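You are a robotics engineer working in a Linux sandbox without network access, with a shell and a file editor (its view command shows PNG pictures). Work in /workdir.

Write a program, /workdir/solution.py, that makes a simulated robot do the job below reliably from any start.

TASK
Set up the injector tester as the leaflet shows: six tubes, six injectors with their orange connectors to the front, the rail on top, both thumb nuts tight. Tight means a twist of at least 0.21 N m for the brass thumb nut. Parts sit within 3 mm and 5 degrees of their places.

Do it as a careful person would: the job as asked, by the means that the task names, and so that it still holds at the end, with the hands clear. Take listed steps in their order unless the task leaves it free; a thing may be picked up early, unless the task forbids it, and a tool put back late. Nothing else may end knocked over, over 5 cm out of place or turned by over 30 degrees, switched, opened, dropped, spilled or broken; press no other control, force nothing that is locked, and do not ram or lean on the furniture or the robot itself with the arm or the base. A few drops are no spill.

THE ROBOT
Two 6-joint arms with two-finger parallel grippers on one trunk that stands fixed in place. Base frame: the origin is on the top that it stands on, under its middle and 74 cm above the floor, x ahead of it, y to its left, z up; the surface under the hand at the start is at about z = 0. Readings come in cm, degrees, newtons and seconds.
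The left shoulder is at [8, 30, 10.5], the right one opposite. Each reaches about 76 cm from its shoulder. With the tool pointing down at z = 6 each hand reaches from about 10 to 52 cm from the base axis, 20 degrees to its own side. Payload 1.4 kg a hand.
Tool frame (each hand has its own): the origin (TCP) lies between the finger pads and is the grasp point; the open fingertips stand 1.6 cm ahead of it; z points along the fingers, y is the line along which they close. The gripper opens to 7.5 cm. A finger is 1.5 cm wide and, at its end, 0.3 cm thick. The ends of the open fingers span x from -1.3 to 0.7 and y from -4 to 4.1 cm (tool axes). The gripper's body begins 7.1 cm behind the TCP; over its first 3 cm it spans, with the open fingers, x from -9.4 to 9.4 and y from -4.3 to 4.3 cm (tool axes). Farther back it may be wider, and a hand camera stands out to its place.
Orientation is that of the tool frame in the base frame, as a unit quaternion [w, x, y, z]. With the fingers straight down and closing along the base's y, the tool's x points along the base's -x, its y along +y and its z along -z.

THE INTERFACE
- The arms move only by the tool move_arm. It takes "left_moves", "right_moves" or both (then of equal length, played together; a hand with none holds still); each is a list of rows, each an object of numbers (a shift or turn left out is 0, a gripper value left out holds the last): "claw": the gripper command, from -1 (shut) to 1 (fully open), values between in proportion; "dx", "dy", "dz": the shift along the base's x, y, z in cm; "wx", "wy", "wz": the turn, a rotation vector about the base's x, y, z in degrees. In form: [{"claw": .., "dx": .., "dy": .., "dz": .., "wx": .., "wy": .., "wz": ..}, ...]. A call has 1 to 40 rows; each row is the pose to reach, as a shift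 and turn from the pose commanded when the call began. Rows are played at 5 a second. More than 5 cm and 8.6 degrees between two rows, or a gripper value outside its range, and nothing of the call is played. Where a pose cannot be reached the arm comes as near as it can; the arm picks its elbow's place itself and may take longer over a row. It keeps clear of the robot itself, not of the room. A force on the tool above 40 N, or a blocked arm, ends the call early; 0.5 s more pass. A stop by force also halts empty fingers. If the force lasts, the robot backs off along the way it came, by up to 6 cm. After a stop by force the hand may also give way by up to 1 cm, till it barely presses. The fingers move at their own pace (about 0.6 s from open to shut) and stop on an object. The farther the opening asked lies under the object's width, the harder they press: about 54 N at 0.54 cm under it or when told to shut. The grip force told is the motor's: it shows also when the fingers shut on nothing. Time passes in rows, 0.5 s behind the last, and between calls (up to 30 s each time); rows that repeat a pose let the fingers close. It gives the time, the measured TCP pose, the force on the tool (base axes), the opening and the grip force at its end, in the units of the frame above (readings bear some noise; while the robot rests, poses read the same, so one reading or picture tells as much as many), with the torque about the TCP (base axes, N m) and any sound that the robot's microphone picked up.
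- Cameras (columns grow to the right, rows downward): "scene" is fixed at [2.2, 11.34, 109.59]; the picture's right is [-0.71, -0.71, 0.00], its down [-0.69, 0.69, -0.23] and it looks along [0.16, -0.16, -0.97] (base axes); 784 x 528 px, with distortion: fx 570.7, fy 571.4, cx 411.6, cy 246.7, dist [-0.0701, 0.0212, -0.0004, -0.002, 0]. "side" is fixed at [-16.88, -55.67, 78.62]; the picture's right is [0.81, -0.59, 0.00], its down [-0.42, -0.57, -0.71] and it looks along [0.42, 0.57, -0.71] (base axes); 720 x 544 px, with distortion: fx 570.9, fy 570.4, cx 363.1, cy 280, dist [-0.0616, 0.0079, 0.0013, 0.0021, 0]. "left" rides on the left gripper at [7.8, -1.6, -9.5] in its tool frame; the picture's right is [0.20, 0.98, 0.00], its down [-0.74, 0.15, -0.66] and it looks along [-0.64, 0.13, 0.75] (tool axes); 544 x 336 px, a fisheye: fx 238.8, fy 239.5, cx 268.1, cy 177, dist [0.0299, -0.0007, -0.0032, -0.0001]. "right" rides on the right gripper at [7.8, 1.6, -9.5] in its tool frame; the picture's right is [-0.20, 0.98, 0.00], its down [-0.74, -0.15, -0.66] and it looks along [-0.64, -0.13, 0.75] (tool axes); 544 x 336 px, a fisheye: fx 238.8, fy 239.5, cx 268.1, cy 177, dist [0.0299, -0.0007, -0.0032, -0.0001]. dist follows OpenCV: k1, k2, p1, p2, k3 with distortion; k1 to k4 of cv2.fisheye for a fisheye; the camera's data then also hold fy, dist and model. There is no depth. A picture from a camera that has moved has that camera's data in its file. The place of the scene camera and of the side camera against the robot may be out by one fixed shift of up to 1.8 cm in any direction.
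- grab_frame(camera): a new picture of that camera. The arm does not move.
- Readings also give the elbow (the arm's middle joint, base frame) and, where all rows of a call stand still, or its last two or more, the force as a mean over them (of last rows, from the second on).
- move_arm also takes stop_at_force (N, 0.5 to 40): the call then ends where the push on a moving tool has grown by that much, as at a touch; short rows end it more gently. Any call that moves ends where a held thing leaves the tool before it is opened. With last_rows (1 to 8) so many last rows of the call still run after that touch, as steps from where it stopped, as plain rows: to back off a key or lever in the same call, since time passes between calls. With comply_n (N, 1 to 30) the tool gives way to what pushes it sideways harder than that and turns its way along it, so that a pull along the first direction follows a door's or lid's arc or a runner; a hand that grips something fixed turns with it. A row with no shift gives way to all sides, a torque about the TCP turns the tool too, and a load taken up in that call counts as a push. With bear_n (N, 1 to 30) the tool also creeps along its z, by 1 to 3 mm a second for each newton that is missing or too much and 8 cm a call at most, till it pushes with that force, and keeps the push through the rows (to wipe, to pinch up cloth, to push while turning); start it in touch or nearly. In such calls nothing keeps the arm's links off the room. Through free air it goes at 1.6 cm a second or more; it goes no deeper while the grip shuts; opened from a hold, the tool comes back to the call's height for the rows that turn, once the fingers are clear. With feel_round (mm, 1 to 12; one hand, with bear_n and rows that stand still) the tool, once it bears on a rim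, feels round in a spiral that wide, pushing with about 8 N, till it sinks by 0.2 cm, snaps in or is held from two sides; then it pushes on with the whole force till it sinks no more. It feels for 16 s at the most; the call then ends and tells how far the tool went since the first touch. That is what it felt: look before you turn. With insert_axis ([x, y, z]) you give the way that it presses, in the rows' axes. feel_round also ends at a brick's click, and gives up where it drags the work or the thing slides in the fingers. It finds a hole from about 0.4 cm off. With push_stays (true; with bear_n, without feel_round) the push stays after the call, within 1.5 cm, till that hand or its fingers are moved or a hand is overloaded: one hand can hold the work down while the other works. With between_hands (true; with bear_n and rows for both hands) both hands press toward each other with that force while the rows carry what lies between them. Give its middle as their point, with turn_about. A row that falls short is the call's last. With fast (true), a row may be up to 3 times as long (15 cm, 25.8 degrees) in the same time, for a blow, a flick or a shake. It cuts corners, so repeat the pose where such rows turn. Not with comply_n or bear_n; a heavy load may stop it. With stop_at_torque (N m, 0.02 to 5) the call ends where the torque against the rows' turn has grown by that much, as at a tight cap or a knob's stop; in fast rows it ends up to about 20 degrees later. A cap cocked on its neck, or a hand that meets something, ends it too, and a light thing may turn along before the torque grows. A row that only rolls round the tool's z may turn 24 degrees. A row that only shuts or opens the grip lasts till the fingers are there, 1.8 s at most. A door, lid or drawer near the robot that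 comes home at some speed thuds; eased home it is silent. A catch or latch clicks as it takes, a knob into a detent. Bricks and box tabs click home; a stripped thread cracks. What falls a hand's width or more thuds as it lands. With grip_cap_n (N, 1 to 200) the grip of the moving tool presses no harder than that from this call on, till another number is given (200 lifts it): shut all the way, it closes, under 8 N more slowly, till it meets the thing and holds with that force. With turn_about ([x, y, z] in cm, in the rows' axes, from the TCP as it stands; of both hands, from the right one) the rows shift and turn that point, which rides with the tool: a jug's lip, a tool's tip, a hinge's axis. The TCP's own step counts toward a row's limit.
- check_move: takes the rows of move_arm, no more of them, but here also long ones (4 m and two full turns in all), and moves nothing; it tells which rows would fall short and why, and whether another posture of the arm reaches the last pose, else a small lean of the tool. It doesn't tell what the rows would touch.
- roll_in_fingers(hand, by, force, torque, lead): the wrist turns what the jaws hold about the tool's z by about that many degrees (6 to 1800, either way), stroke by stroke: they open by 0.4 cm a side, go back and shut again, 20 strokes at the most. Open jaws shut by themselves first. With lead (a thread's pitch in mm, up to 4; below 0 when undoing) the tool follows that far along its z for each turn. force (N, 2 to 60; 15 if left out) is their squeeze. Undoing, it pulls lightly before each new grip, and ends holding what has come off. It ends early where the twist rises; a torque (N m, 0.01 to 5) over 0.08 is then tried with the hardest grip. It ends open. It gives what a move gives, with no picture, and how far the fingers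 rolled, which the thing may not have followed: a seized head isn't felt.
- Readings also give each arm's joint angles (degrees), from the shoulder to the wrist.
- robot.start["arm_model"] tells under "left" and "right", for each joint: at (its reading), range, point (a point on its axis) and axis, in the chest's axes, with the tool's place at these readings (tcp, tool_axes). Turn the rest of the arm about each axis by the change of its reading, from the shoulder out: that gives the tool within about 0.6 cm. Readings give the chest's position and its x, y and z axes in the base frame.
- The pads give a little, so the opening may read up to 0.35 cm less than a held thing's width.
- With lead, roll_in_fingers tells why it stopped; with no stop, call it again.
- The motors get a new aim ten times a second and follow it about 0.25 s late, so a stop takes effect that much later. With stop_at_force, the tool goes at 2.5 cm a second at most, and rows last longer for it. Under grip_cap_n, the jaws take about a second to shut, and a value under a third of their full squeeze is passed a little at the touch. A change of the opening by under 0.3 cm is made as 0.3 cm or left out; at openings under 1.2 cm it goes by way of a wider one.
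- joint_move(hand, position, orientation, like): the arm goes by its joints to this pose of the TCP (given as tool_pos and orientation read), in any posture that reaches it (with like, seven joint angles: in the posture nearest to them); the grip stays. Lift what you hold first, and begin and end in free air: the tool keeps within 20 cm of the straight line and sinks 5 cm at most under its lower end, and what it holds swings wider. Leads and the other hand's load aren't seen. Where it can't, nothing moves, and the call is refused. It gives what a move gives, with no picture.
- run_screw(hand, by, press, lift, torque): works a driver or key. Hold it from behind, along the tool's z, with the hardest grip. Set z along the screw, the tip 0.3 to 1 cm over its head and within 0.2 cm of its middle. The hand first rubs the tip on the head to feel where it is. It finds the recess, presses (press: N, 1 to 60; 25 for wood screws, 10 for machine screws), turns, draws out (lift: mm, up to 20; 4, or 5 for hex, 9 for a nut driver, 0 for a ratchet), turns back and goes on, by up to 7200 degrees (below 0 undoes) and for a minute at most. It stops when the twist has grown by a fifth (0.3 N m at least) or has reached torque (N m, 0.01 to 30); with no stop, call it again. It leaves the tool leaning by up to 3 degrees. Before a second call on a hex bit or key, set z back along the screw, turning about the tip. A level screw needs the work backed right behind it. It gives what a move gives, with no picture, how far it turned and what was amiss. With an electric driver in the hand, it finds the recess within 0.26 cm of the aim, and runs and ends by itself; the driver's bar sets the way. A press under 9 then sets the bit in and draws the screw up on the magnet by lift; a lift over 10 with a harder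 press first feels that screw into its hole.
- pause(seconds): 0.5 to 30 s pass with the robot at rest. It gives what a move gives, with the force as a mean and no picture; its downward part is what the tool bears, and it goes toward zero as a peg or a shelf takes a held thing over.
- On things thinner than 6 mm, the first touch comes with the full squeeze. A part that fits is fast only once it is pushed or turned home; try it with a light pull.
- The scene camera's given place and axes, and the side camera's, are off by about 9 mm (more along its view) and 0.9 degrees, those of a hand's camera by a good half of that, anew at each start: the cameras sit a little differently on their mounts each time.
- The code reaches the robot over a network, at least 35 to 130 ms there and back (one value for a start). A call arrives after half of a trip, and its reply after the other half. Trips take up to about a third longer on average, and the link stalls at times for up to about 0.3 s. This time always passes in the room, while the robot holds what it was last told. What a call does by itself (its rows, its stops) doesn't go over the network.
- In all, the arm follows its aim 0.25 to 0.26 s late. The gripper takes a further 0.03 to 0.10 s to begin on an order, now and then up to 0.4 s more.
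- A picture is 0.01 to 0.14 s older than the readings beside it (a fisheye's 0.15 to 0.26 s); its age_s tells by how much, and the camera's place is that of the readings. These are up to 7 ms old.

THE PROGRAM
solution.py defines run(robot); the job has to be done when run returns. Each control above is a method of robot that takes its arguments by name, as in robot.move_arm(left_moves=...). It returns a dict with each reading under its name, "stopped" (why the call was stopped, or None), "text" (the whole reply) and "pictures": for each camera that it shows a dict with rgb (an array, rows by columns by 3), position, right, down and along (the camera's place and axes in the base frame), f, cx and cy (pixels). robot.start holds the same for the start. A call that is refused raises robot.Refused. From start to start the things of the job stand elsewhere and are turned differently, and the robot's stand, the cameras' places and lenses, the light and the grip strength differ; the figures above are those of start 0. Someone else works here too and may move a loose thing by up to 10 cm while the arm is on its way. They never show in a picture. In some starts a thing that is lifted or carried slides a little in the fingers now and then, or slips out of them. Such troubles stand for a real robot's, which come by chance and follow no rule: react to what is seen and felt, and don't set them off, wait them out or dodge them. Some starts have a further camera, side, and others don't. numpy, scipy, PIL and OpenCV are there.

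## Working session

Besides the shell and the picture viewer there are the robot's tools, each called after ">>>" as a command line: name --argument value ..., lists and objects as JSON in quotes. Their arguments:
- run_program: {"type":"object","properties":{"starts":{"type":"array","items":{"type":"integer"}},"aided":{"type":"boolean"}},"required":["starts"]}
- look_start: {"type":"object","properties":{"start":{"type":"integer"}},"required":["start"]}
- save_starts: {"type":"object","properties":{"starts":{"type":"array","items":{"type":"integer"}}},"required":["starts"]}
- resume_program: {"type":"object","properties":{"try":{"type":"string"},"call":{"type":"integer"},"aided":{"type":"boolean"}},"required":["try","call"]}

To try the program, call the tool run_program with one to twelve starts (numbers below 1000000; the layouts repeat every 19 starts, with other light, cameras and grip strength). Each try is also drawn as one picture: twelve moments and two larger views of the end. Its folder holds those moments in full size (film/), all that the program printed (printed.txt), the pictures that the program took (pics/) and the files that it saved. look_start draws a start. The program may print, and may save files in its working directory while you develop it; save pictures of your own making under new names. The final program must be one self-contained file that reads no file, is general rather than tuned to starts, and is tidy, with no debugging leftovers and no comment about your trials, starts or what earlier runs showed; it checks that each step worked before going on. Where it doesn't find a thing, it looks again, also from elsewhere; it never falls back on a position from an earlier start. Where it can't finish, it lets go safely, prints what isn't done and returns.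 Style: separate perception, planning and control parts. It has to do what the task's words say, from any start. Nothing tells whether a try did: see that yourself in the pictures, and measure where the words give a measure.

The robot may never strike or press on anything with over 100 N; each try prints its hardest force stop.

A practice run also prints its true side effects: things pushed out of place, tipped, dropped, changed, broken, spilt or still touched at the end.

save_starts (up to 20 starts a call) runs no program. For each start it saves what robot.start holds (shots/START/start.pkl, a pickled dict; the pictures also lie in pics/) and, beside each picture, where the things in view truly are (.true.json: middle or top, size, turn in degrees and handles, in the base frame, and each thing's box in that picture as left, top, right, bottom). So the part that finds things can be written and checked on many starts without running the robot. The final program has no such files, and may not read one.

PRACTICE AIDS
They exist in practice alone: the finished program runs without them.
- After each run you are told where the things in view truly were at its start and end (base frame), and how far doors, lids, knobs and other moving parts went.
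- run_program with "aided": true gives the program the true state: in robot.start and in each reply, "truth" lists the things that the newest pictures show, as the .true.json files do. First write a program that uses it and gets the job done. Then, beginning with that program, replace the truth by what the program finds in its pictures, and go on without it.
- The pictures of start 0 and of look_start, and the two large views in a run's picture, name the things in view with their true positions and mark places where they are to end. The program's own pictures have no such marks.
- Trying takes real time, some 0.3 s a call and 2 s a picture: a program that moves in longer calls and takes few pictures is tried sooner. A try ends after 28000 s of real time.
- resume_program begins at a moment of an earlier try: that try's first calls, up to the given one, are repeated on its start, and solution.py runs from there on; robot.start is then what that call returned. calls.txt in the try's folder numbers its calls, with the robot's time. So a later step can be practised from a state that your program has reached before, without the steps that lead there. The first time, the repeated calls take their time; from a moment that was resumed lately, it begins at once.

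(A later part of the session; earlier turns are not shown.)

```bash
cd /workdir; cat dev/src/57*.py dev/src/60*.py dev/src/62*.py
```

```text
# ======================================================================================
# Perception: what is known about the bench
# ======================================================================================

SEAT_Z = {TUBES: FLOOR_Z, INJECTORS: 10.4, RAILS: 16.0, NUTS: 19.3}
RAIL_TOP = 18.58
SURE = {LEAFLETS: 0.55, HOLDERS: 0.55, RAILS: 0.8, TUBES: 0.68, INJECTORS: 0.62, NUTS: 0.72}


class Thing(Body):
    """A loose thing of some kind."""

    def __init__(self, kind, pose):
        super().__init__(kind.shape, pose, spread(0.1, 1))
        self.kind = kind
        self.width = None

    def is_near(self, pose, limit):
        return np.linalg.norm(transform(pose, self.kind.middle) - transform(self.pose, self.kind.middle)) < limit


def between_pads(pose):
    """The pose in the tool frame into which the pads press a round part from a given pose in that frame."""
    held = transform(inverse(pose), [0, 0, 0.5]) * UP
    turn = Rotation.from_rotvec(np.cross(pose[:3, 2], unit(pose[:3, 2] * [1, 0, 1]))).as_matrix() @ pose[:3, :3]
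    return make_pose(transform(pose, held) * [1, 0, 1] - turn @ held, turn)


class Bench:
    """The stand, the parts that are in place in it, and the loose things around it."""

    def __init__(self, calibration):
        self.calibration = calibration
        self.things = []
        self.placed = {}

    @property
    def stand(self):
        return Body(STAND, self.calibration.stand)

    def seat(self, kind, slot):
        """The pose of a part that is in its place."""
        y = 0.0 if kind is RAILS else STUD_Y[slot] if kind is NUTS else HOLE_Y[slot]
        return self.calibration.stand @ make_pose([0, y, SEAT_Z[kind]])

    def part(self, kind, slot):
        return Body(kind.shape, self.calibration.stand @ self.placed[kind, slot])

    def put(self, kind, slot, rise=0.0):
        self.placed[kind, slot] = shifted(inverse(self.calibration.stand) @ self.seat(kind, slot), rise * UP)

    def loose(self, kind):
        return [thing for thing in self.things if thing.kind is kind]

    def bodies(self, *without):
        """All but the stand, and but some loose things or (kind, slot) pairs."""
        return ([self.part(*key) for key in self.placed if key not in without]
                + [thing for thing in self.things if thing not in without])

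    def obstacles(self, *without):
        return [self.stand] + self.bodies(*without)

    def landmarks(self):
        """The stand and the parts that it holds in known poses, and the keys of these parts."""
        keys = [key for key in self.placed if key[0] is not NUTS]
        return [self.stand] + [self.part(*key) for key in keys], keys

    def take_in(self, view, screens, kinds, fallen=False, rise=0.1):
        """Bring the loose things up to date from a top view. Returns those that it showed."""
        shown = []
        for kind in kinds:
            hiding = screens + self.obstacles(*[t for t in self.things if t.kind is kind or t.kind is not LEAFLETS])
            matches = [match for match in find(view, kind, hiding, fallen, rise)
                       if match.quality >= SURE[kind] and match.share > 0.4]
            for match in sorted(matches, key=lambda match: -match.quality * match.count)[:kind.number]:
                known = [thing for thing in self.loose(kind) if thing.is_near(match.pose, 2.2)]
                if not any(thing in shown for thing in known):
                    thing = known[0] if known else Thing(kind, match.pose)
                    thing.pose = match.pose
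                    self.things = [thing] + [other for other in self.things if other is not thing]
                    shown.append(thing)
            free = kind.number - sum(placed is kind for placed, _ in self.placed)
            stale = [thing for thing in self.loose(kind) if thing not in shown]
            gone = [thing for thing in stale if self.is_gone(view.picture, thing, screens)]
            kept = [thing for thing in self.loose(kind) if thing not in gone]
            self.things = [thing for thing in self.things if thing not in gone + kept[free:] or thing in shown]
        return shown

    def is_gone(self, picture, thing, screens):
        match = fit_body(picture, thing.shape, thing.pose, on_bench(thing.pose, 0.4, 3), screens + self.obstacles(thing))
        return match.share > 0.7 and match.quality < SURE[thing.kind] - 0.15


# ======================================================================================
# Planning: free space and paths
# ======================================================================================

def tool_pose(position, heading, tilt, lean=0.0):
    """A tool that points down, tilted toward heading and leaning about that direction."""
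    return make_pose(position, rot_z(heading) @ rot_x(lean) @ rot_y(-tilt) @ TOOL_DOWN)


def straight(start, end, step=1.5, turn_deg=5.0):
    """Poses on the straight way from start (left out) to end."""
    shift = end[:3, 3] - start[:3, 3]
    turn = twist_between(start, end)[3:]
    count = int(max(np.linalg.norm(shift) / step, np.linalg.norm(turn) / DEG / turn_deg)) + 1
    return [shifted(start @ from_twist(np.r_[0, 0, 0, turn * k / count]), shift * k / count)
            for k in range(1, count + 1)]


class Space:
    """The room that one arm has, with a given opening and load, among the things around it."""

    def __init__(self, hand, calibration, obstacles, balls, width, load=None):
        self.hand, self.calibration = hand, calibration
        clouds = [np.c_[body.surface, np.zeros(len(body.surface))] for body in obstacles]
        self.balls = np.vstack([*clouds, balls, MAST_BALLS])
        carried = [Body(gripper_shape(hand, round(width, 1)), np.eye(4))] + ([load] if load else [])
        solids = [(body.pose, solid) for body in carried for solid in body.solids]
        self.normals = np.vstack([solid.normals @ pose[:3, :3].T for pose, solid in solids])
        self.offsets = np.hstack([solid.offsets + solid.normals @ pose[:3, :3].T @ pose[:3, 3]
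                                  for pose, solid in solids])
        self.firsts = np.cumsum([0] + [len(solid.offsets) for _, solid in solids[:-1]])
        self.corners = np.vstack([transform(pose, solid.corners) for pose, solid in solids])

    def joints(self, tool):
        return self.calibration.joints(self.hand, tool)

    def slack(self, tool):
        return joint_slack(self.joints(tool))

    def lowest(self, tool):
        """Height of the lowest point of the gripper, its camera and its load."""
        camera = HAND_BALLS[self.hand][-1]
        return min(transform(tool, self.corners)[:, 2].min(), transform(tool, camera[:3])[2] - camera[3])

    def gap(self, tool):
        """The least distance (up to 3 cm) to anything but the bench; below 0 if the pose is not possible."""
        joints = self.joints(tool)
        if joint_slack(joints) < 0 or self.lowest(tool) < -0.3:
            return -9.0
        near, far = arm_balls(self.hand, joints, tool)
        balls = np.vstack([self.balls, near])
        to_links = (cdist(far[:, :3], balls[:, :3]) - far[:, 3:]).min(0) - balls[:, 3]
        local = transform(inverse(tool), balls[:, :3])
        reach = balls[:, 3:] + 3
        close = np.all((local > self.corners.min(0) - reach) & (local < self.corners.max(0) + reach), 1)
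        heights = local[close] @ self.normals.T - self.offsets
        to_hand = np.maximum.reduceat(heights, self.firsts, 1).min(1) - balls[close, 3]
        return min(to_links.min() - 0.5, to_hand.min(initial=3.0))

    def least_gap(self, poses, enough=-np.inf):
        """The least gap over some poses; the search ends at the first that is under enough."""
        least = 3.0
        for pose in poses:
            least = min(least, self.gap(pose))
            if least < enough:
                break
        return least

    def raised(self, tool, height, inward=0.0):
        """A pose above tool, tilted outward as far as the wrist needs, with nothing below height."""
        out = unit((tool[:3, 3] - arm_base(self.hand)) * [1, 1, 0])
        for back, tilt in itertools.product((0, 4, 8), DEG * np.arange(0, 70, 4)):
            turn = Rotation.from_rotvec(tilt * np.cross(out, UP)).as_matrix()
            pose = make_pose(tool[:3, 3] - (inward + back) * out, turn @ tool[:3, :3])
            pose = shifted(pose, max(0, height - self.lowest(pose)) * UP)
            if self.slack(pose) > 1:
                return pose
        return None

    def swing(self, start, end):
        """Poses on the way on which all joints turn evenly."""
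        first, last = self.joints(start), self.joints(end)
        count = int(np.max(np.abs(last - first) / DEG / [2.5, 2.5, 3, 4, 4, 5])) + 1
        return [self.calibration.tool(self.hand, joints) for joints in np.linspace(first, last, count + 1)[1:]]

    def passable(self, way, start, margin):
        """Whether a way keeps the margin, but for its ends, which may lie nearer to things."""
        ends = [(pose, min(self.gap(pose), self.lowest(pose)) - 0.15) for pose in (start, way[-1])]
        for pose in way[len(way) // 2::4] + way[::-1]:
            needed = min([margin] + [gap + 0.1 * np.linalg.norm(pose[:3, 3] - end[:3, 3]) for end, gap in ends])
            if min(self.gap(pose), self.lowest(pose)) < max(needed, -1):
                return False
        return True

    def way(self, start, end, height=0.0, margin=1.5):
        """A free way from start to end that crosses at least at the given height, or None."""
        for inward, rise in itertools.product((0, 8, 16), (0, 4, 8, 12, 17, 23)):
            above = self.raised(start, height + rise, inward), self.raised(end, height + rise, inward)
            if above[0] is None or above[1] is None:
                continue
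            for climb in (straight, self.swing):
                way = climb(start, above[0]) + self.swing(*above) + climb(above[1], end)
                if self.passable(way, start, margin):
                    return way
        return self.detour(start, end, margin)

    def detour(self, start, end, margin, tries=400):
        """A free way found by growing two trees of random postures toward each other, or None."""
        random = np.random.default_rng(0)
        trees = [[(self.joints(pose), [pose])] for pose in (start, end)]
        for attempt in range(tries):
            grown, other = trees[attempt % 2], trees[1 - attempt % 2]
            joints, way = grown[random.integers(len(grown))]
            joints = joints + DEG * random.normal(size=6) * [15, 15, 15, 20, 12, 25] * random.uniform(0.2, 1.5)
            pose = self.calibration.tool(self.hand, joints)
            if self.gap(pose) < 0 or not np.allclose(self.joints(pose), joints, atol=0.01):
                continue
            branch = self.swing(way[-1], pose)
            if self.passable(branch, way[-1], margin):
                grown.append((joints, way + branch))
                rest = min(other, key=lambda node: np.linalg.norm(node[0] - joints))[1]
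                link = self.swing(pose, rest[-1])
                if self.gap(pose) >= margin and self.passable(link, pose, margin):
                    whole = way + branch + link + rest[::-1]
                    return whole[::-1] if attempt % 2 else whole
        return None


# ======================================================================================
# Planning: viewpoints and grasps
# ======================================================================================

def heading_from(hand, point):
    way = point - arm_base(hand)
    return np.arctan2(way[1], way[0])


def viewpoints(space, point, distances, slopes_deg, lowest, count=30, seed=0):
    """Free tool poses whose camera sees a point from a range of distances and of angles from the vertical."""
    random, poses = np.random.default_rng(seed), []
    for _ in range(100 * count):
        aside = DEG * random.uniform(12, 35)
        tool = tool_pose(point, heading_from(space.hand, point) + DEG * random.uniform(-80, 80),
                         DEG * random.uniform(*slopes_deg) - aside, DEG * random.uniform(-20, 20))
        eye = random.uniform(*distances) * np.array([np.sin(aside), 0, -np.cos(aside)])
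        tool = tool @ make_pose(eye - camera_mount(space.hand)[:3, 3])
        if space.slack(tool) > 5 and space.lowest(tool) > lowest and space.gap(tool) > 2.9:
            poses.append(tool)
            if len(poses) == count:
                break
    return poses


def view_merit(picture, part, screens, other_eye):
    """How well a picture from a planned place would show a part, beside one that is taken from other_eye."""
    eye = picture.pose[:3, 3]
    across = np.cross(unit(part.position - eye), unit(part.position - other_eye))[2]
    below = picture.shows(picture.pixels(part.position - on_axis(3, 6, 9, 12, 15)))
    return (Outline(picture, [part], screens, part.pose).share ** 2 * abs(across) * below.mean()
            / np.linalg.norm(part.surface - eye, axis=1).max())


class Grip:
    """How a kind of part is held and put in.

    The point at height on the part's axis lies depth ahead of the TCP, where the part is width wide.
    The tool may head in the directions headings of the part's frame; a round part allows any.
    The part is lifted out by lift, and enters its place from entry above its seat.
    """

    def __init__(self, height, depth, width, tilts, lift, entry, headings=None):
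        self.height, self.depth, self.width, self.lift, self.entry = height, depth, width, lift, entry
        self.tilts = DEG * np.array(tilts)
        self.round = headings is None
        self.headings = DEG * np.array(range(-180, 180, 10) if self.round else headings)

    def tool(self, heading, tilt):
        """The tool's pose in the part's frame."""
        return tool_pose(self.height * UP, heading, tilt) @ make_pose([0, 0, -self.depth])


GRIPS = {TUBES: Grip(9.1, 0.1, 3.0, range(0, 61, 6), 2.0, 4.7),
         INJECTORS: Grip(4.2, 0.7, 1.88, range(0, 61, 6), 3.0, 1.6, (-10, 0, 10, 170, 180, -170)),
         RAILS: Grip(3.5, 0.9, 1.4, range(18, 55, 6), 3.0, 4.6, range(-180, 180, 10)),
         NUTS: Grip(1.39, 0.7, 2.78, range(0, 49, 6), 3.0, 1.3)}
HOVER = 0.8
PICK_PLAY = 2.0
RELEASE_PLAY = 0.7
SWING_PLAY = 1.6


class Stance:
    """A tool pose at a part, the pose from which the open fingers come or to which they leave, and its cost."""

    def __init__(self, tool, away, cost):
        self.tool, self.away, self.cost = tool, away, cost


def stance(space, part, tool, rise):
    """The stance at a part that rises or sinks by rise in the fingers, or None if there is no room."""
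    held = [tool] + straight(tool, shifted(tool, rise * UP), 2.0)
    slack = min(space.slack(held[0]), space.slack(held[-1]))
    if slack < 2.5 or space.lowest(tool) < 0.1:
        return None
    gap = space.least_gap(held, 0.1)
    if gap < 0.1:
        return None
    stances = []
    for back in (UP, unit(UP - tool[:3, 2]), -tool[:3, 2]):
        away = shifted(tool, back * (part.surface[:, 2].max() - tool[2, 3] + 2.5) / back[2])
        room = min(gap, space.least_gap(straight(tool, away, 2.0), 0.1))
        if room >= 0.1:
            stances.append(Stance(tool, away, 2 / min(room, 1.5) + 8 / min(slack, 20) - 0.1 * space.gap(away)))
    return min(stances, key=lambda found: found.cost, default=None)


class Transfer:
    """A plan to take a thing with one hand and to bring it to a goal pose."""

    def __init__(self, hand, thing, pick, place, goal, cost):
        self.hand, self.thing, self.pick, self.place, self.goal, self.cost = hand, thing, pick, place, goal, cost


def plan_transfer(picking, placing, thing, seat):
    """The best transfer of a thing to a seat, given one arm's spaces for picking and placing; or None."""
    grip, plans = GRIPS[thing.kind], []
    seats = [seat, seat @ make_pose(rotation=rot_z(np.pi))] if thing.kind is RAILS else [seat]
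    for tilt in grip.tilts:
        picks = [(heading, stance(picking, thing, thing.pose @ grip.tool(heading, tilt), grip.lift))
                 for heading in grip.headings]
        picks = sorted([item for item in picks if item[1]], key=lambda item: item[1].cost)
        for heading, pick in picks[:1] if grip.round else picks:
            goals = [seat @ make_pose(rotation=rot_z(turn)) for turn in grip.headings] if grip.round else seats
            for goal in goals:
                place = stance(placing, Body(thing.shape, goal), goal @ grip.tool(heading, tilt), grip.entry + HOVER)
                if place:
                    cost = pick.cost + place.cost + (tilt / DEG / 30) ** 2
                    plans.append(Transfer(picking.hand, thing, pick, place, goal, cost))
    return min(plans, key=lambda plan: plan.cost, default=None)


class Stroke:
    """How one hand turns a nut: tilted, and clockwise about the stud through some headings.

    The wrist cannot point the tool straight down as high as the nuts sit, so it cannot simply roll.
    """

    def __init__(self, hand, tilt, headings):
        self.hand, self.tilt, self.headings = hand, tilt, headings
        self.angle = headings[0] - headings[-1]
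        self.merit = self.angle - 1.2 * tilt

    def tools(self, nut):
        """The tool's poses from the stroke's start to its end."""
        return [nut @ GRIPS[NUTS].tool(heading, self.tilt) for heading in self.headings]


def plan_strokes(space, highest, lowest):
    """The free strokes of one arm for a nut on its way between two poses."""
    for tilt in DEG * np.arange(24, 49, 6):
        def is_free(heading):
            tools = [nut @ GRIPS[NUTS].tool(heading, tilt) for nut in (highest, lowest)]
            return all(space.slack(tool) > 4 and space.gap(tool) > 0.1 and space.gap(shifted(tool, 0.8 * UP)) > 0.8
                       for tool in tools)

        for free, run in itertools.groupby(DEG * np.arange(176, -180, -4), is_free):
            headings = np.array(list(run))
            if free and len(headings) > 8:
                yield Stroke(space.hand, tilt, headings)
```

```bash
cd /workdir; cat dev/src/70*.py dev/src/75*.py
```

```text
# ======================================================================================
# Control: the arms
# ======================================================================================

class Trouble(Exception):
    """A step did not work as planned."""


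FULL_WIDTH = 7.5


class Arm:
    """One arm: its readings, its true pose by the calibration, and its moves."""

    def __init__(self, rig, hand):
        self.rig, self.hand = rig, hand
        self.mount = camera_mount(hand)
        self.trim = np.eye(4)
        self.load = None

    def reading(self, name):
        return np.array(self.rig.readings[f"{self.hand}_{name}"], float)

    @property
    def reported(self):
        """The tool's pose as the motors tell it."""
        return make_pose(self.reading("tool_pos"),
                         Rotation.from_quat(np.roll(self.reading("orientation"), -1)).as_matrix())

    @property
    def joints(self):
        joints = solve_joints(self.hand, self.reported)
        return DEG * np.delete(self.reading("joint angles"), 2) if joints is None else joints

    @property
    def tool(self):
        """The tool's true pose: that of the calibration, trimmed by what the last picture from nearby showed."""
        return self.rig.calibration.tool(self.hand, self.joints) @ self.trim

    @property
    def width(self):
        return float(self.reading("gripper_width"))

    @property
    def holds(self):
        """Whether the fingers still have their load between them."""
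        return self.load is not None and self.width > 0.5

    @property
    def force(self):
        return self.reading("wrist_force")

    @property
    def twist(self):
        """Torque about the vertical on the tool, from the part of it that the big joints' friction leaves alone."""
        line = self.reported[:3, :3] @ WRIST_TO_TCP
        return float(self.reading("wrist_torque") @ line / line[2])

    def bodies(self, tool):
        """The gripper and its load at a tool pose."""
        gripper = Body(gripper_shape(self.hand, round(self.width, 1)), tool)
        return [gripper, Body(self.load.shape, tool @ self.load.pose)] if self.load else [gripper]

    def play(self, rows, **options):
        """One call of move_arm. Returns why it stopped early, or None."""
        self.rig.readings = self.rig.robot.move_arm(**{f"{self.hand}_moves": rows}, **options)
        return self.rig.readings["stopped"]

    def aim(self, tool):
        """The pose that the motors have to report for the tool to truly be at a pose."""
        joints = self.rig.calibration.joints(self.hand, tool @ inverse(self.trim))
        if joints is None:
            raise Trouble("a pose is out of reach")
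        return arm_chain(self.hand, joints)[2]

    def rows(self, aims):
        """Rows that lead from the reported pose through the aims."""
        start = self.reported
        steps = [np.r_[aim[:3, 3] - start[:3, 3], start[:3, :3] @ twist_between(start, aim)[3:] / DEG]
                 for aim in aims]
        return [dict(zip(("dx", "dy", "dz", "wx", "wy", "wz"), step.tolist())) for step in steps]

    def follow(self, poses, **options):
        """Lead the tool through poses and let it come to rest. Returns why it stopped early, or None."""
        aims = [self.reported]
        for pose in poses:
            aims += straight(aims[-1], self.aim(pose), 3.0, 8.2)
        aims = aims[1:]
        while aims:
            now, aims = straight(self.reported, aims[0], 4.5, 8.0) + aims[1:36], aims[36:]
            stopped = self.play(self.rows(now if aims else now + now[-1:]), **options)
            miss = twist_between(self.reported, now[-1])
            if stopped or np.linalg.norm(miss[:3]) > 2.0 or np.linalg.norm(miss[3:]) > 6 * DEG:
                return stopped or "the arm fell short"
        return None

    def move(self, poses):
        """Lead the tool through free poses."""
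        stopped = self.follow(poses)
        if stopped:
            raise Trouble(f"the {self.hand} arm stopped: {stopped}")

    def move_to(self, pose):
        self.move(straight(self.tool, pose))

    def creep(self, tool, sink=0.0, **options):
        """Take most of a short way to a pose, as the joints overshoot it when they break loose, and sink further."""
        near = self.tool @ from_twist(0.7 * twist_between(self.tool, tool))
        return self.follow(straight(self.tool, shifted(near, -sink * UP), 0.4), **options)

    def settle(self, tool, shift, turn=1.5 * DEG):
        """Creep toward a near pose until the tool is within a shift and a turn of it; its height matters less."""
        for _ in range(4):
            miss = (tool[:3, 3] - self.tool[:3, 3]) * [1, 1, 0.6]
            if np.linalg.norm(miss) < shift and np.linalg.norm(twist_between(self.tool, tool)[3:]) < turn:
                break
            stopped = self.creep(tool)
            if stopped:
                raise Trouble(f"the {self.hand} arm stopped: {stopped}")

    def open(self, width=FULL_WIDTH, **options):
        self.play([{"claw": float(np.clip(2 * width / FULL_WIDTH - 1, -1, 1))}] * 2, **options)


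class Rig:
    """The robot: its two arms, their calibration and its cameras."""

    def __init__(self, robot):
        self.robot, self.readings = robot, robot.start
        self.calibration = Calibration()
        self.arms = {hand: Arm(self, hand) for hand in HANDS}
        self.gains = {}

    def other(self, arm):
        return next(other for other in self.arms.values() if other is not arm)

    def picture(self, camera, pose=None):
        """A new picture with balanced colours; pose is where the camera truly is, if that is known."""
        picture = Picture(self.robot.grab_frame(camera=camera)["pictures"][camera])
        if pose is not None:
            picture.pose = pose
        self.gains[camera] = picture.balance(self.calibration.stand[1, 3], self.gains.get(camera))
        return picture

    def space(self, arm, obstacles, width=None, load=None):
        """The room that an arm has beside the other one."""
        other = self.other(arm)
        return Space(arm.hand, self.calibration, obstacles + other.bodies(other.tool),
                     np.vstack(arm_balls(other.hand, other.joints, other.tool)),
                     arm.width if width is None else width, load)


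# ======================================================================================
# Control: taking pictures and keeping the bench up to date
# ======================================================================================

class Sight:
    """A hand's picture, the grippers and loads that may stand in its way, and the tool's pose with its covariance."""

    def __init__(self, picture, screens, tool, cov):
        self.picture, self.screens, self.tool, self.cov = picture, screens, tool, cov

    def doubt(self, pose):
        """Covariance that the camera's uncertain place adds to what the picture tells about a pose."""
        carry = adjoint(inverse(pose) @ self.tool)
        return carry @ self.cov @ carry.T


class Eyes:
    """Takes the pictures and hands them to perception."""

    def __init__(self, rig, bench):
        self.rig, self.bench = rig, bench
        self.scene_in_stand = None

    def hide_arms(self, picture, arms):
        """Leave out what some arms hide. Returns their grippers and loads."""
        screens = []
        for arm in arms:
            picture.cover(np.vstack(arm_balls(arm.hand, arm.joints, arm.tool)) * [1, 1, 1, 1.2])
            screens += arm.bodies(arm.tool)
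        return screens

    def scene(self):
        """A top view of the whole bench, and what stands in its way."""
        pose = None if self.scene_in_stand is None else self.bench.stand.pose @ self.scene_in_stand
        picture = self.rig.picture("scene", pose)
        screens = self.hide_arms(picture, self.rig.arms.values())
        return TopView(picture, (2, -82), (72, 86)), screens

    def find_stand(self):
        """Find the stand in the scene picture and start the calibration from there."""
        view, screens = self.scene()
        match = max(find(view, STANDS, screens, rise=1.0), key=lambda m: m.quality * m.count, default=None)
        if match is None or match.quality < 0.5:
            return False
        self.rig.calibration.restart(match.pose)
        self.scene_in_stand = inverse(match.pose) @ view.picture.pose
        return True

    def survey(self, kinds, fallen=False):
        view, screens = self.scene()
        self.bench.take_in(view, screens, kinds, fallen, 0.3)
        note('survey', [(t.kind.name[:3], *pz(t.pose)[[0, 1, 4]].round().astype(int).tolist()) for t in self.bench.things if t.kind in kinds])  #D
        overlay('survey', view.picture, self.bench.obstacles(), screens, 1.5)  #D

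    def find_mount(self, arm):
        """Find how the camera sits on the hand from the outline of the fingers."""
        design = camera_mount(arm.hand)
        picture = self.rig.picture(arm.hand)
        picture.pose = design
        match = fit_outline(picture, arm.bodies(np.eye(4)), [], design, spread(np.array([0.3, 0.3, 0.55]), 0.35))
        arm.mount = design @ inverse(match.pose) @ design
        note('mount', match.quality, tw(design, arm.mount))  #D
        return match.quality > 0.7

    def look(self, arm, strained=False):
        """Take a hand's picture, and trim the tool's pose where it shows the stand.

        The calibration learns from it too, unless the arm is strained by a touch or by the rail's weight.
        """
        arm.trim = np.eye(4)
        calibration, tool = self.rig.calibration, arm.tool
        strained = strained or (arm.load is not None and arm.load.kind is RAILS)
        picture = self.rig.picture(arm.hand, tool @ arm.mount)
        others = self.hide_arms(picture, [self.rig.other(arm)])
        landmarks, keys = self.bench.landmarks()
        screens = others + arm.bodies(tool) + self.bench.bodies(*keys)
        cov = calibration.uncertainty(arm.hand, arm.joints) + strained * spread(0.12, 0.4)
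        for scale in (1, 4):
            match = fit_outline(picture, landmarks, screens, tool, scale * cov)
            if match.count < 80:
                break
            note('look', arm.hand, match.count, match.quality, tw(tool, tool @ inverse(match.pose) @ tool))  #D
            if match.quality > 0.5:
                in_stand = inverse(calibration.stand) @ tool @ inverse(match.pose) @ tool
                if not strained:
                    calibration.add(arm.hand, arm.joints, in_stand, match.information)
                arm.trim = inverse(arm.tool) @ calibration.stand @ in_stand
                cov = match.cov
                break
        picture.pose = arm.tool @ arm.mount
        return Sight(picture, others + arm.bodies(arm.tool), arm.tool, cov)

    def look_around(self, arm, point, kinds, fallen=False, reach=14):
        """Bring the things near a point up to date from a hand's picture. Returns those that it showed."""
        sight = self.look(arm)
        view = TopView(sight.picture, point[:2] - reach, point[:2] + reach)
        shown = self.bench.take_in(view, sight.screens, kinds, fallen)
        overlay('around', sight.picture, self.bench.obstacles(), sight.screens)  #D
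        return shown

    def locate(self, sight, body, cov, *without):
        """Fit one body in a sight; without names it among the bench's things."""
        return fit_body(sight.picture, body.shape, body.pose, cov + sight.doubt(body.pose),
                        sight.screens + self.bench.obstacles(*without))

    def measure_load(self, arm, sight):
        """Find how the part sits in the fingers, where it may have slid. Returns whether it was seen there."""
        arm.load.pose = between_pads(arm.load.pose)
        tool = arm.tool
        gripper, part = arm.bodies(tool)
        screens = [gripper] + self.bench.obstacles()
        spin = np.r_[0, 0, 0, arm.load.pose[:3, 2]] * (2 * DEG if arm.load.kind in (INJECTORS, RAILS) else 0)
        rock = 1.0 if arm.load.kind is RAILS else 0.3
        firm, slid = [fit_outline(sight.picture, [part], screens, tool, cov) for cov in (
            spread(np.array([0.08, 0.03, 0.08]), np.array([rock, 0.7, rock])) + np.outer(spin, spin),
            spread(np.array([0.35, 0.03, 0.35]), np.array([rock, 4, rock])) + np.outer(spin, spin) * 4)]
        match = slid if slid.quality > firm.quality + 0.04 else firm
        note('load', firm.quality, firm.count, tw(tool, firm.pose), 'SLID' if match is slid else 'or', slid.quality, tw(tool, slid.pose))  #D
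        if match.quality > 0.4:
            arm.load.pose, arm.load.cov = inverse(tool) @ match.pose @ arm.load.pose, match.cov
        overlay('load', sight.picture, [*arm.bodies(tool), *self.bench.obstacles()])  #D
        return match.quality > 0.4

    def watch_load(self, arm, sight):
        """After measure_load, correct the part's pose by where the other hand's camera sees it."""
        view = self.look(self.rig.other(arm))
        in_hand = 4 * arm.load.cov + spread(0.06, 0.3)
        both = sight.cov + in_hand + view.doubt(arm.tool)
        match = fit_outline(view.picture, arm.bodies(arm.tool)[1:],
                            [body for body in view.screens if body.shape is not arm.load.shape] + self.bench.obstacles(),
                            arm.tool, both)
        note('watch', match.quality, match.count, tw(arm.tool, match.pose))  #D
        if match.quality > 0.5:
            pull = np.linalg.solve(both, twist_between(arm.tool, match.pose))
            arm.trim, arm.load.pose = arm.trim @ from_twist(sight.cov @ pull), from_twist(in_hand @ pull) @ arm.load.pose
        overlay('watch', view.picture, [*arm.bodies(arm.tool), *self.bench.obstacles()])  #D

    def check_part(self, sight, kind, slot):
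        """Look for a part at its seat. Returns the match, and whether it shows the part in place."""
        expected = self.bench.part(kind, slot)
        turn = 4 if kind is INJECTORS else 0.01
        match = self.locate(sight, expected, spread(0.07, np.array([0.7, 0.7, turn])), (kind, slot))
        loose = self.locate(sight, expected, spread(np.array([0.2, 0.2, 0.6]), np.array([3, 3, 3 * turn])), (kind, slot))
        if loose.quality > match.quality + 0.08:
            match = loose
        miss = twist_between(expected.pose, match.pose)
        note('check', kind.name, slot, match.quality, match.count, 'LOOSE' if match is loose else '', tw(expected.pose, match.pose), tr(kind.name, transform(match.pose, kind.middle)))  #D
        return match, bool(match.quality > 0.5 and np.linalg.norm(miss[:3]) < 0.27 and np.linalg.norm(miss[3:]) < 3.5 * DEG)
```

```bash
cd /workdir; grep -v -E "look|load|  down" runs/015_start12/notes.txt | cut -c1-200 | sed -n '1,400p' | grep -E "PLAN|check|NOT|TROUBLE|nut|twists|stroke|lowered|watch" | cut -c1-190
```

```text
[41] == PLAN tube 0 left 3.70 [22.56 33.48 -0.13] [ 0.1   0.04 -0.99] [ 0.04 -0.1  -0.99]
[67] lowered 0 [ 0.01 -0.02 -0.03  0.04 -0.13 -0.06] ([31.5, 16.5, 7.0], 150.0, 0, [2.0, 12.0])
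[70] check tube 0 0.82 136  [ 0.01 -0.   -0.02  0.03  0.06 -0.  ] ([31.5, 16.5, 7.0], 150.0, 0, [2.0, 12.0])
[70] == PLAN tube 5 left 4.54 [26.46 47.31 -0.07] [ 0.52 -0.28 -0.81] [ 0.   -0.59 -0.81]
[98] lowered 0 [-0.11  0.05  0.07  0.21 -0.02  0.  ] ([31.5, -6.5, 7.0], 106.0, 1, [2.0, 12.0])
[101] check tube 5 0.85 150  [ 0.01  0.01  0.01 -0.15  0.28 -0.  ] ([31.5, -6.5, 7.0], 105.0, 0, [2.0, 12.0])
[101] == PLAN tube 1 left 3.26 [30.58 32.81 -0.1 ] [ 0.1  -0.18 -0.98] [ 0.1  -0.18 -0.98]
[127] lowered 0 [-0.08 -0.04  0.02  0.13 -0.    0.02] ([31.5, 11.9, 7.0], -85.0, 1, [2.0, 12.0])
[130] check tube 1 0.85 139  [-0.01 -0.   -0.01 -0.17  0.09  0.  ] ([31.5, 11.9, 7.0], -85.0, 0, [2.0, 12.0])
[130] == PLAN tube 4 left 3.59 [35.9  29.48 -0.14] [ 0.41  0.01 -0.91] [ 0.   -0.41 -0.91]
[159] lowered 0 [-0.04  0.06  0.01  0.25  0.11  0.18] ([31.5, -1.9, 7.0], 179.0, 0, [2.0, 12.0])
[162] check tube 4 0.84 144  [ 0.01 -0.   -0.01 -0.12  0.2  -0.  ] ([31.5, -1.9, 7.0], 179.0, 0, [2.0, 12.0])
[162] == PLAN tube 2 left 3.28 [40.87 31.1  -0.14] [ 0.29 -0.11 -0.95] [ 0.11 -0.29 -0.95]
[189] lowered 0 [-0.02 -0.01  0.01  0.05 -0.25  0.08] ([31.5, 7.4, 7.0], -147.0, 1, [2.0, 12.0])
[192] check tube 2 0.91 130  [ 0.01 -0.01 -0.02 -0.05  0.25 -0.  ] ([31.5, 7.3, 7.0], -147.0, 0, [2.0, 12.0])
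[192] == PLAN tube 3 left 3.64 [47.19 32.05 -0.09] [ 0.26 -0.31 -0.91] [ 0.   -0.41 -0.91]
[218] lowered 0 [-0.08  0.08  0.01  0.45  0.01  0.14] ([31.5, 2.8, 7.0], -147.0, 0, [2.0, 12.0])
[221] check tube 3 0.84 99  [-0.02  0.   -0.02 -0.04  0.   -0.  ] ([31.5, 2.7, 7.0], -147.0, 0, [2.0, 12.0])
[221] == PLAN injector 0 right 7.95 [ 28.68 -30.44   0.71] [ 0.45  0.67 -0.59] [ 0.8   0.14 -0.59]
[250] lowered 0 [ 0.04 -0.02  0.08  0.35 -0.85  0.25] ([30.9, 16.5, 13.9], -90.0, 1, [10.4, 17.3])
[253] check injector 0 0.89 122  [-0.01 -0.    0.05  0.01  0.14 -0.13] ([30.7, 16.5, 13.8], -90.0, 0, [10.4, 17.2])
[253] == PLAN injector 5 right 9.54 [ 36.83 -30.75   0.68] [ 0.66  0.35 -0.67] [ 0.73 -0.13 -0.67]
[279] lowered 0 [ 0.03 -0.    0.02 -0.01 -0.32 -0.02] ([30.8, -6.5, 13.8], -90.0, 1, [10.4, 17.3])
[282] check injector 5 0.90 122  [ 0.02 -0.01  0.03 -0.03  0.38 -0.85] ([30.7, -6.5, 13.8], -90.0, 0, [10.4, 17.2])
[282] == PLAN injector 1 right 5.56 [ 24.39 -27.16   0.65] [ 0.31  0.5  -0.81] [ 0.58  0.1  -0.81]
[308] lowered 0 [ 0.02 -0.02  0.04  0.28 -0.59  0.21] ([30.8, 11.9, 13.8], -90.0, 1, [10.4, 17.2])
[311] check injector 1 0.95 117  [ 0.01 -0.01  0.04  0.03  0.11  0.6 ] ([30.8, 11.9, 13.8], -90.0, 0, [10.4, 17.2])
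[311] == PLAN injector 4 right 4.34 [ 31.01 -22.68   0.67] [ 0.23  0.21 -0.95] [ 0.31  0.   -0.95]
[335] lowered 0 [-0.07  0.03  0.02  0.42 -0.03  0.01] ([30.7, -1.9, 13.8], -90.0, 1, [10.4, 17.2])
[338] check injector 4 0.92 117  [-0.    0.01 -0.01 -0.12 -0.01 -0.36] ([30.7, -1.9, 13.8], -90.0, 0, [10.4, 17.2])
[338] == PLAN injector 2 right 4.51 [ 31.54 -34.59   0.54] [ 0.35  0.35 -0.87] [ 0.49  0.09 -0.87]
[363] lowered 0 [ 0.05  0.02  0.04  0.34 -0.26 -0.04] ([30.8, 7.3, 13.8], -90.0, 1, [10.4, 17.3])
[366] check injector 2 0.94 115  [ 0.01 -0.02  0.02  0.01  0.15  0.66] ([30.8, 7.3, 13.8], -90.0, 0, [10.4, 17.2])
[366] == PLAN injector 3 right 4.15 [ 33.93 -26.68   0.67] [ 0.25  0.32 -0.91] [ 0.4   0.07 -0.91]
[392] lowered 0 [ 0.02 -0.04  0.03  0.38 -0.16  0.24] ([30.7, 2.7, 13.8], -90.0, 1, [10.4, 17.2])
[395] check injector 3 0.92 114  [ 0.01 -0.02  0.01 -0.09  0.14  0.49] ([30.8, 2.7, 13.8], -90.0, 0, [10.4, 17.2])
[395] == PLAN rail 0 left 4.47 [42.43  3.46 -0.23] [ 0.05 -0.59 -0.81] [ 0.1  -0.58 -0.81]
[412] watcher 60 (np.float64(0.01629551998898993), array([-23.82, -10.79,   8.62]))
[417] watch 0.57 235 [ 0.17  0.02 -0.12  0.08 -0.41  0.29]
[422] watch 0.60 240 [ 0.31  0.01  0.16  0.19 -1.55  0.49]
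[428] watch 0.51 238 [ 0.05  0.01  0.09  0.45 -0.42  0.04]
[433] watch 0.56 255 [ 0.25 -0.02  0.27 -0.13 -1.59  0.57]
[448] watch 0.91 223 [ 0.12 -0.03 -0.17 -0.1  -0.45  0.72]
[448] lowered 0 [ 0.1  -0.05  0.29  1.67 -0.14  0.28] ([31.5, 5.0, 18.4], -90.0, 2, [15.9, 20.8])
[451] check rail 0 0.66 133 LOOSE [ 0.58 -0.3  -0.49  0.36 -7.74  0.22] ([31.5, 5.0, 18.0], -90.0, 0, [16.0, 20.1])
[451] NOT SEATED
[451] == PLAN thumb nut 0 left 4.65 [55.26 17.3   0.01] [ 0.26 -0.43 -0.87] [ 0.49 -0.09 -0.87]
[457] pick thumb nut 0.97 67 [-0.3   0.14 -0.15 -0.04  0.05 -0.01]
[459] pick thumb nut 0.95 63 [ 0.01 -0.05 -0.13  0.01  0.02 -0.  ]
[461] pick thumb nut 0.95 63 [ 0.06 -0.06 -0.02 -0.    0.01 -0.  ]
[478] lowered 0 [-0.05  0.05  0.1  -0.39 -0.15 -0.25] ([31.5, 20.2, 20.3], -118.0, 0, [19.3, 21.2])
[481] check thumb nut 0 0.85 65  [-0.01 -0.01  0.08  0.16 -0.14  0.01] ([31.5, 20.2, 20.3], -118.0, 0, [19.3, 21.2])
[481] stroke 0 left 30.00 [ 40. -80.]
[484] nut 0.92 19.40 ([31.5, 20.2, 20.3], -118.0, 0, [19.3, 21.2]) ([31.5, 5.0, 18.0], -90.0, 0, [16.0, 20.1])
[507] nut 0.97 19.18 ([31.5, 20.2, 20.1], 2.0, 0, [19.1, 21.0]) ([31.5, 5.0, 18.0], -90.0, 0, [16.0, 20.1])
[530] nut 0.90 18.97 ([31.5, 20.2, 19.9], 122.0, 0, [18.9, 20.8]) ([31.5, 5.0, 18.0], -90.0, 0, [16.0, 20.1])
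[554] nut 0.83 18.79 ([31.5, 20.2, 19.7], -118.0, 0, [18.7, 20.6]) ([31.5, 5.0, 18.0], -90.0, 0, [16.0, 20.1])
[569] nut 0.70 18.63 ([31.5, 20.2, 19.5], -121.0, 0, [18.6, 20.5]) ([31.5, 5.0, 18.0], -90.0, 0, [16.0, 20.1])
[571] nut 0.72 18.64 ([31.5, 20.2, 19.5], -121.0, 0, [18.6, 20.5]) ([31.5, 5.0, 18.0], -90.0, 0, [16.0, 20.1])
[572] == PLAN thumb nut 1 right 4.73 [48.81 -9.47 -0.03] [ 0.28 -0.29 -0.91] [ 0.35  0.2  -0.91]
[578] pick thumb nut 0.99 67 [-0.17 -0.04 -0.03 -0.03 -0.   -0.  ]
[580] pick thumb nut 0.95 66 [ 0.03 -0.04 -0.02 -0.04  0.02 -0.  ]
[597] lowered 0 [-0.03  0.04  0.08 -0.52 -0.42  0.22] ([31.5, -10.2, 20.3], -36.0, 0, [19.3, 21.2])
[600] check thumb nut 1 0.93 67  [-0.01  0.01  0.06  0.01 -0.17 -0.01] ([31.5, -10.2, 20.3], -36.0, 0, [19.3, 21.2])
[600] stroke 1 right 30.00 [100. -24.]
[603] nut 0.97 19.35 ([31.5, -10.2, 20.3], -36.0, 0, [19.3, 21.2]) ([31.5, 5.0, 18.0], -90.0, 0, [16.0, 20.1])
[626] nut 0.94 19.11 ([31.5, -10.2, 20.1], 89.0, 0, [19.1, 21.0]) ([31.5, 5.0, 18.0], -90.0, 0, [16.0, 20.1])
[648] nut 0.78 18.93 ([31.5, -10.2, 19.9], -146.0, 0, [18.9, 20.8]) ([31.5, 5.0, 18.0], -90.0, 0, [16.0, 20.1])
[669] nut 0.71 18.72 ([31.5, -10.2, 19.6], -21.0, 0, [18.7, 20.6]) ([31.5, 5.0, 18.0], -90.0, 0, [16.0, 20.1])
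[674] nut 0.67 18.68 ([31.5, -10.2, 19.6], -139.0, 0, [18.7, 20.6]) ([31.5, 5.0, 18.0], -90.0, 0, [16.0, 20.1])
[676] nut 0.69 18.70 ([31.5, -10.2, 19.6], -139.0, 0, [18.7, 20.6]) ([31.5, 5.0, 18.0], -90.0, 0, [16.0, 20.1])
[677] stroke 1 right 30.00 [100. -24.]
[680] nut 0.72 18.69 ([31.5, -10.2, 19.6], -139.0, 0, [18.7, 20.6]) ([31.5, 5.0, 18.0], -90.0, 0, [16.0, 20.1])
[700] twists 0.01 [ 0.    0.01 -0.01  0.03  0.05  0.02 -0.   -0.04 -0.01  0.03  0.12  0.09] ([31.5, -10.2, 19.6], 99.0, 0, [18.6, 20.5])
[712] twists 0.01 [ 0.    0.03 -0.01 -0.07  0.03 -0.02  0.05  0.04  0.33  0.4 ] ([31.5, -10.2, 19.5], 2.0, 0, [18.6, 20.5])
[714] nut 0.70 18.60 ([31.5, -10.2, 19.5], 2.0, 0, [18.6, 20.5]) ([31.5, 5.0, 18.0], -90.0, 0, [16.0, 20.1])
[715] stroke 0 left 30.00 [ 40. -80.]
[721] nut 0.76 18.65 ([31.5, 20.2, 19.5], -121.0, 0, [18.6, 20.5]) ([31.5, 5.0, 18.0], -90.0, 0, [16.0, 20.1])
[734] twists 0.02 [0.   0.47 0.24 0.44 0.5 ] ([31.5, 20.2, 19.5], -125.0, 0, [18.6, 20.5])
[736] nut 0.62 18.64 ([31.5, 20.2, 19.5], -125.0, 0, [18.6, 20.5]) ([31.5, 5.0, 18.0], -90.0, 0, [16.0, 20.1])
[737] stroke 1 right 30.00 [100. -24.]
[743] nut 0.76 18.62 ([31.5, -10.2, 19.5], 2.0, 0, [18.6, 20.5]) ([31.5, 5.0, 18.0], -90.0, 0, [16.0, 20.1])
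[754] twists 0.02 [0.   0.5  0.48] ([31.5, -10.2, 19.5], -10.0, 0, [18.6, 20.5])
[756] nut 0.62 18.60 ([31.5, -10.2, 19.5], -10.0, 0, [18.6, 20.5]) ([31.5, 5.0, 18.0], -90.0, 0, [16.0, 20.1])
```

```bash
cd /workdir; tail -32 runs/015_start10/notes.txt | cut -c1-260; echo; tail -16 runs/015_start9/notes.txt | cut -c1-260
```

```text
[1] mount 0.93 [ 0.12  0.27 -1.24 -0.29  0.06  0.02]
[4] mount 0.88 [ 0.6   0.03 -0.1  -0.05  0.27 -0.3 ]
[7] survey [('thu', 57, 21, 0), ('thu', 49, -29, 0), ('inj', 22, -34, 0), ('inj', 29, -33, 0), ('inj', 30, -38, 0), ('inj', 25, -44, 0), ('inj', 24, -39, 0), ('inj', 31, -42, 0), ('tub', 34, 35, 0), ('tub', 28, 34, 0), ('tub', 21, 18, 0), ('tub', 26, 27, 0), (
[11] look right 975 0.87 [-0.42  0.76  0.75  3.55  1.11  3.44]
[13] look right 711 0.79 [-0.56 -0.03 -0.23 -0.74  0.72  0.02]
[15] look right 1121 0.77 [ 0.03 -0.12 -0.22 -0.36 -0.35  0.16]
[17] look right 703 0.93 [-0.21 -0.04  0.09  0.32 -0.37  0.05]
[19] look right 452 0.91 [ 0.1  -0.    0.1  -0.02  0.26  0.05]
[22] look right 803 0.81 [-0.   -0.23 -0.03  0.34 -0.26  0.07]
[27] look left 967 0.83 [-0.2  -0.79 -0.7   4.23 -0.54  1.02]
[29] look left 778 0.78 [ 0.03 -0.15 -0.54 -1.97 -0.92 -0.12]
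[32] look left 789 0.89 [ 0.16  0.05  0.02 -0.31 -0.09  0.24]
[34] look left 900 0.92 [-0.05  0.15  0.15 -0.18 -0.13 -0.03]
[37] look left 668 0.81 [-0.13 -0.04 -0.06  0.   -0.23  0.25]
[39] look left 539 0.77 [-0.11 -0.09  0.03 -0.48 -0.1   0.15]
[42] survey [('thu', 57, 20, 0), ('thu', 50, -31, 0), ('inj', 23, -36, 0), ('inj', 24, -40, 0), ('inj', 29, -34, 0), ('inj', 30, -39, 0), ('inj', 25, -45, 0), ('inj', 32, -44, 0), ('tub', 28, 32, 0), ('tub', 21, 17, 0), ('tub', 34, 34, 0), ('tub', 26, 25, 0), 
[42] == PLAN tube 0 right 4.33 [21.   16.56 -0.06] [ 0.58  0.11 -0.81] [ 0.01  0.59 -0.81]
[45] TROUBLE the right arm stopped: the arm fell short ['right hand out of reach, approached as far as the arm can: row 16 (row 16: the arm would meet the other arm; short by 0.4 cm and 0.0 degrees)']
[49] survey [('thu', 57, 20, 0), ('thu', 50, -31, 0), ('inj', 25, -45, 0), ('inj', 24, -40, 0), ('inj', 23, -35, 0), ('inj', 29, -34, 0), ('inj', 30, -39, 0), ('inj', 32, -44, 0), ('tub', 34, 34, 0), ('tub', 28, 32, 0), ('tub', 21, 17, 0), ('tub', 26, 25, 0), 
[49] == PLAN tube 0 right 4.33 [21.   16.56 -0.06] [ 0.58  0.1  -0.81] [ 0.01  0.59 -0.81]
[52] TROUBLE the right arm stopped: the arm fell short ['right hand out of reach, approached as far as the arm can: row 16 (row 16: the arm would meet the other arm; short by 0.3 cm and 0.0 degrees)']
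[56] survey [('thu', 57, 20, 0), ('thu', 50, -31, 0), ('inj', 24, -40, 0), ('inj', 23, -35, 0), ('inj', 29, -34, 0), ('inj', 25, -45, 0), ('inj', 30, -39, 0), ('inj', 32, -44, 0), ('tub', 34, 34, 0), ('tub', 28, 32, 0), ('tub', 21, 17, 0), ('tub', 26, 25, 0), 
[56] == PLAN tube 0 right 4.33 [21.   16.56 -0.06] [ 0.58  0.11 -0.81] [ 0.01  0.59 -0.81]
[59] TROUBLE the right arm stopped: the arm fell short ['right hand out of reach, approached as far as the arm can: row 16 (row 16: the arm would meet the other arm; short by 0.7 cm and 0.0 degrees)']
[63] survey [('thu', 57, 20, 0), ('thu', 50, -31, 0), ('inj', 24, -40, 0), ('inj', 23, -35, 0), ('inj', 29, -34, 0), ('inj', 30, -39, 0), ('inj', 25, -45, 0), ('inj', 32, -44, 0), ('tub', 34, 34, 0), ('tub', 21, 17, 0), ('tub', 28, 32, 0), ('tub', 26, 25, 0), 
[63] == PLAN tube 0 right 4.33 [21.   16.57 -0.06] [ 0.58  0.11 -0.81] [ 0.01  0.59 -0.81]
[66] TROUBLE the right arm stopped: the arm fell short ['right hand out of reach, approached as far as the arm can: row 16 (row 16: the arm would meet the other arm; short by 0.3 cm and 0.0 degrees)']
[70] survey [('thu', 57, 20, 0), ('thu', 50, -31, 0), ('inj', 24, -40, 0), ('inj', 23, -36, 0), ('inj', 29, -34, 0), ('inj', 30, -39, 0), ('inj', 25, -45, 0), ('inj', 32, -44, 0), ('tub', 34, 34, 0), ('tub', 28, 32, 0), ('tub', 21, 17, 0), ('tub', 26, 25, 0), 
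[70] calls 70 real 267.20 in calls 179.38

[217] lowered 0 [-0.03  0.   -0.    0.28  0.25 -0.07] ([31.5, 22.7, 7.0], -62.0, 0, [2.0, 12.0])
[220] look left 546 0.84 [-0.04 -0.02  0.07  0.02  0.18  0.07]
[220] check tube 3 0.91 107  [ 0.01 -0.    0.    0.01  0.16  0.  ] ([31.5, 22.7, 7.0], -62.0, 0, [2.0, 12.0])
[220] == PLAN injector 0 left 7.29 [ 19.74 -14.86   0.52] [ 0.74  0.04 -0.67] [ 0.73  0.13 -0.67]
[220] TROUBLE there is no free way for the left arm []
[223] survey [('thu', 42, 52, 0), ('thu', 40, -2, 0), ('inj', 20, -10, 0), ('inj', 27, -5, 0), ('inj', 27, -10, 0), ('inj', 20, -5, 0), ('inj', 20, -15, 0), ('inj', 26, -15, 0), ('rai', 47, 21, 0), ('hol', 23, -10, 0), ('lea', 57, 17, 0)]
[223] == PLAN injector 0 left 7.30 [ 19.74 -14.87   0.52] [ 0.74  0.05 -0.67] [ 0.73  0.13 -0.67]
[223] TROUBLE there is no free way for the left arm []
[224] survey [('thu', 42, 52, 0), ('thu', 40, -2, 0), ('inj', 27, -10, 0), ('inj', 27, -5, 0), ('inj', 20, -10, 0), ('inj', 20, -15, 0), ('inj', 20, -5, 0), ('inj', 26, -15, 0), ('rai', 47, 21, 0), ('hol', 23, -10, 0), ('lea', 57, 17, 0)]
[224] == PLAN injector 0 left 7.29 [ 19.74 -14.88   0.52] [ 0.74  0.04 -0.67] [ 0.73  0.13 -0.67]
[224] TROUBLE there is no free way for the left arm []
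[225] survey [('thu', 42, 52, 0), ('thu', 40, -2, 0), ('inj', 27, -5, 0), ('inj', 20, -10, 0), ('inj', 27, -10, 0), ('inj', 20, -15, 0), ('inj', 20, -5, 0), ('inj', 26, -15, 0), ('rai', 47, 21, 0), ('hol', 23, -10, 0), ('lea', 57, 17, 0)]
[225] == PLAN injector 0 left 7.29 [ 19.74 -14.88   0.52] [ 0.74  0.04 -0.67] [ 0.73  0.13 -0.67]
[225] TROUBLE there is no free way for the left arm []
[226] survey [('thu', 42, 52, 0), ('thu', 40, -2, 0), ('inj', 27, -10, 0), ('inj', 27, -5, 0), ('inj', 20, -5, 0), ('inj', 20, -15, 0), ('inj', 20, -10, 0), ('inj', 26, -15, 0), ('rai', 47, 21, 0), ('hol', 23, -10, 0), ('lea', 57, 17, 0)]
[226] calls 226 real 481.34 in calls 346.79
```

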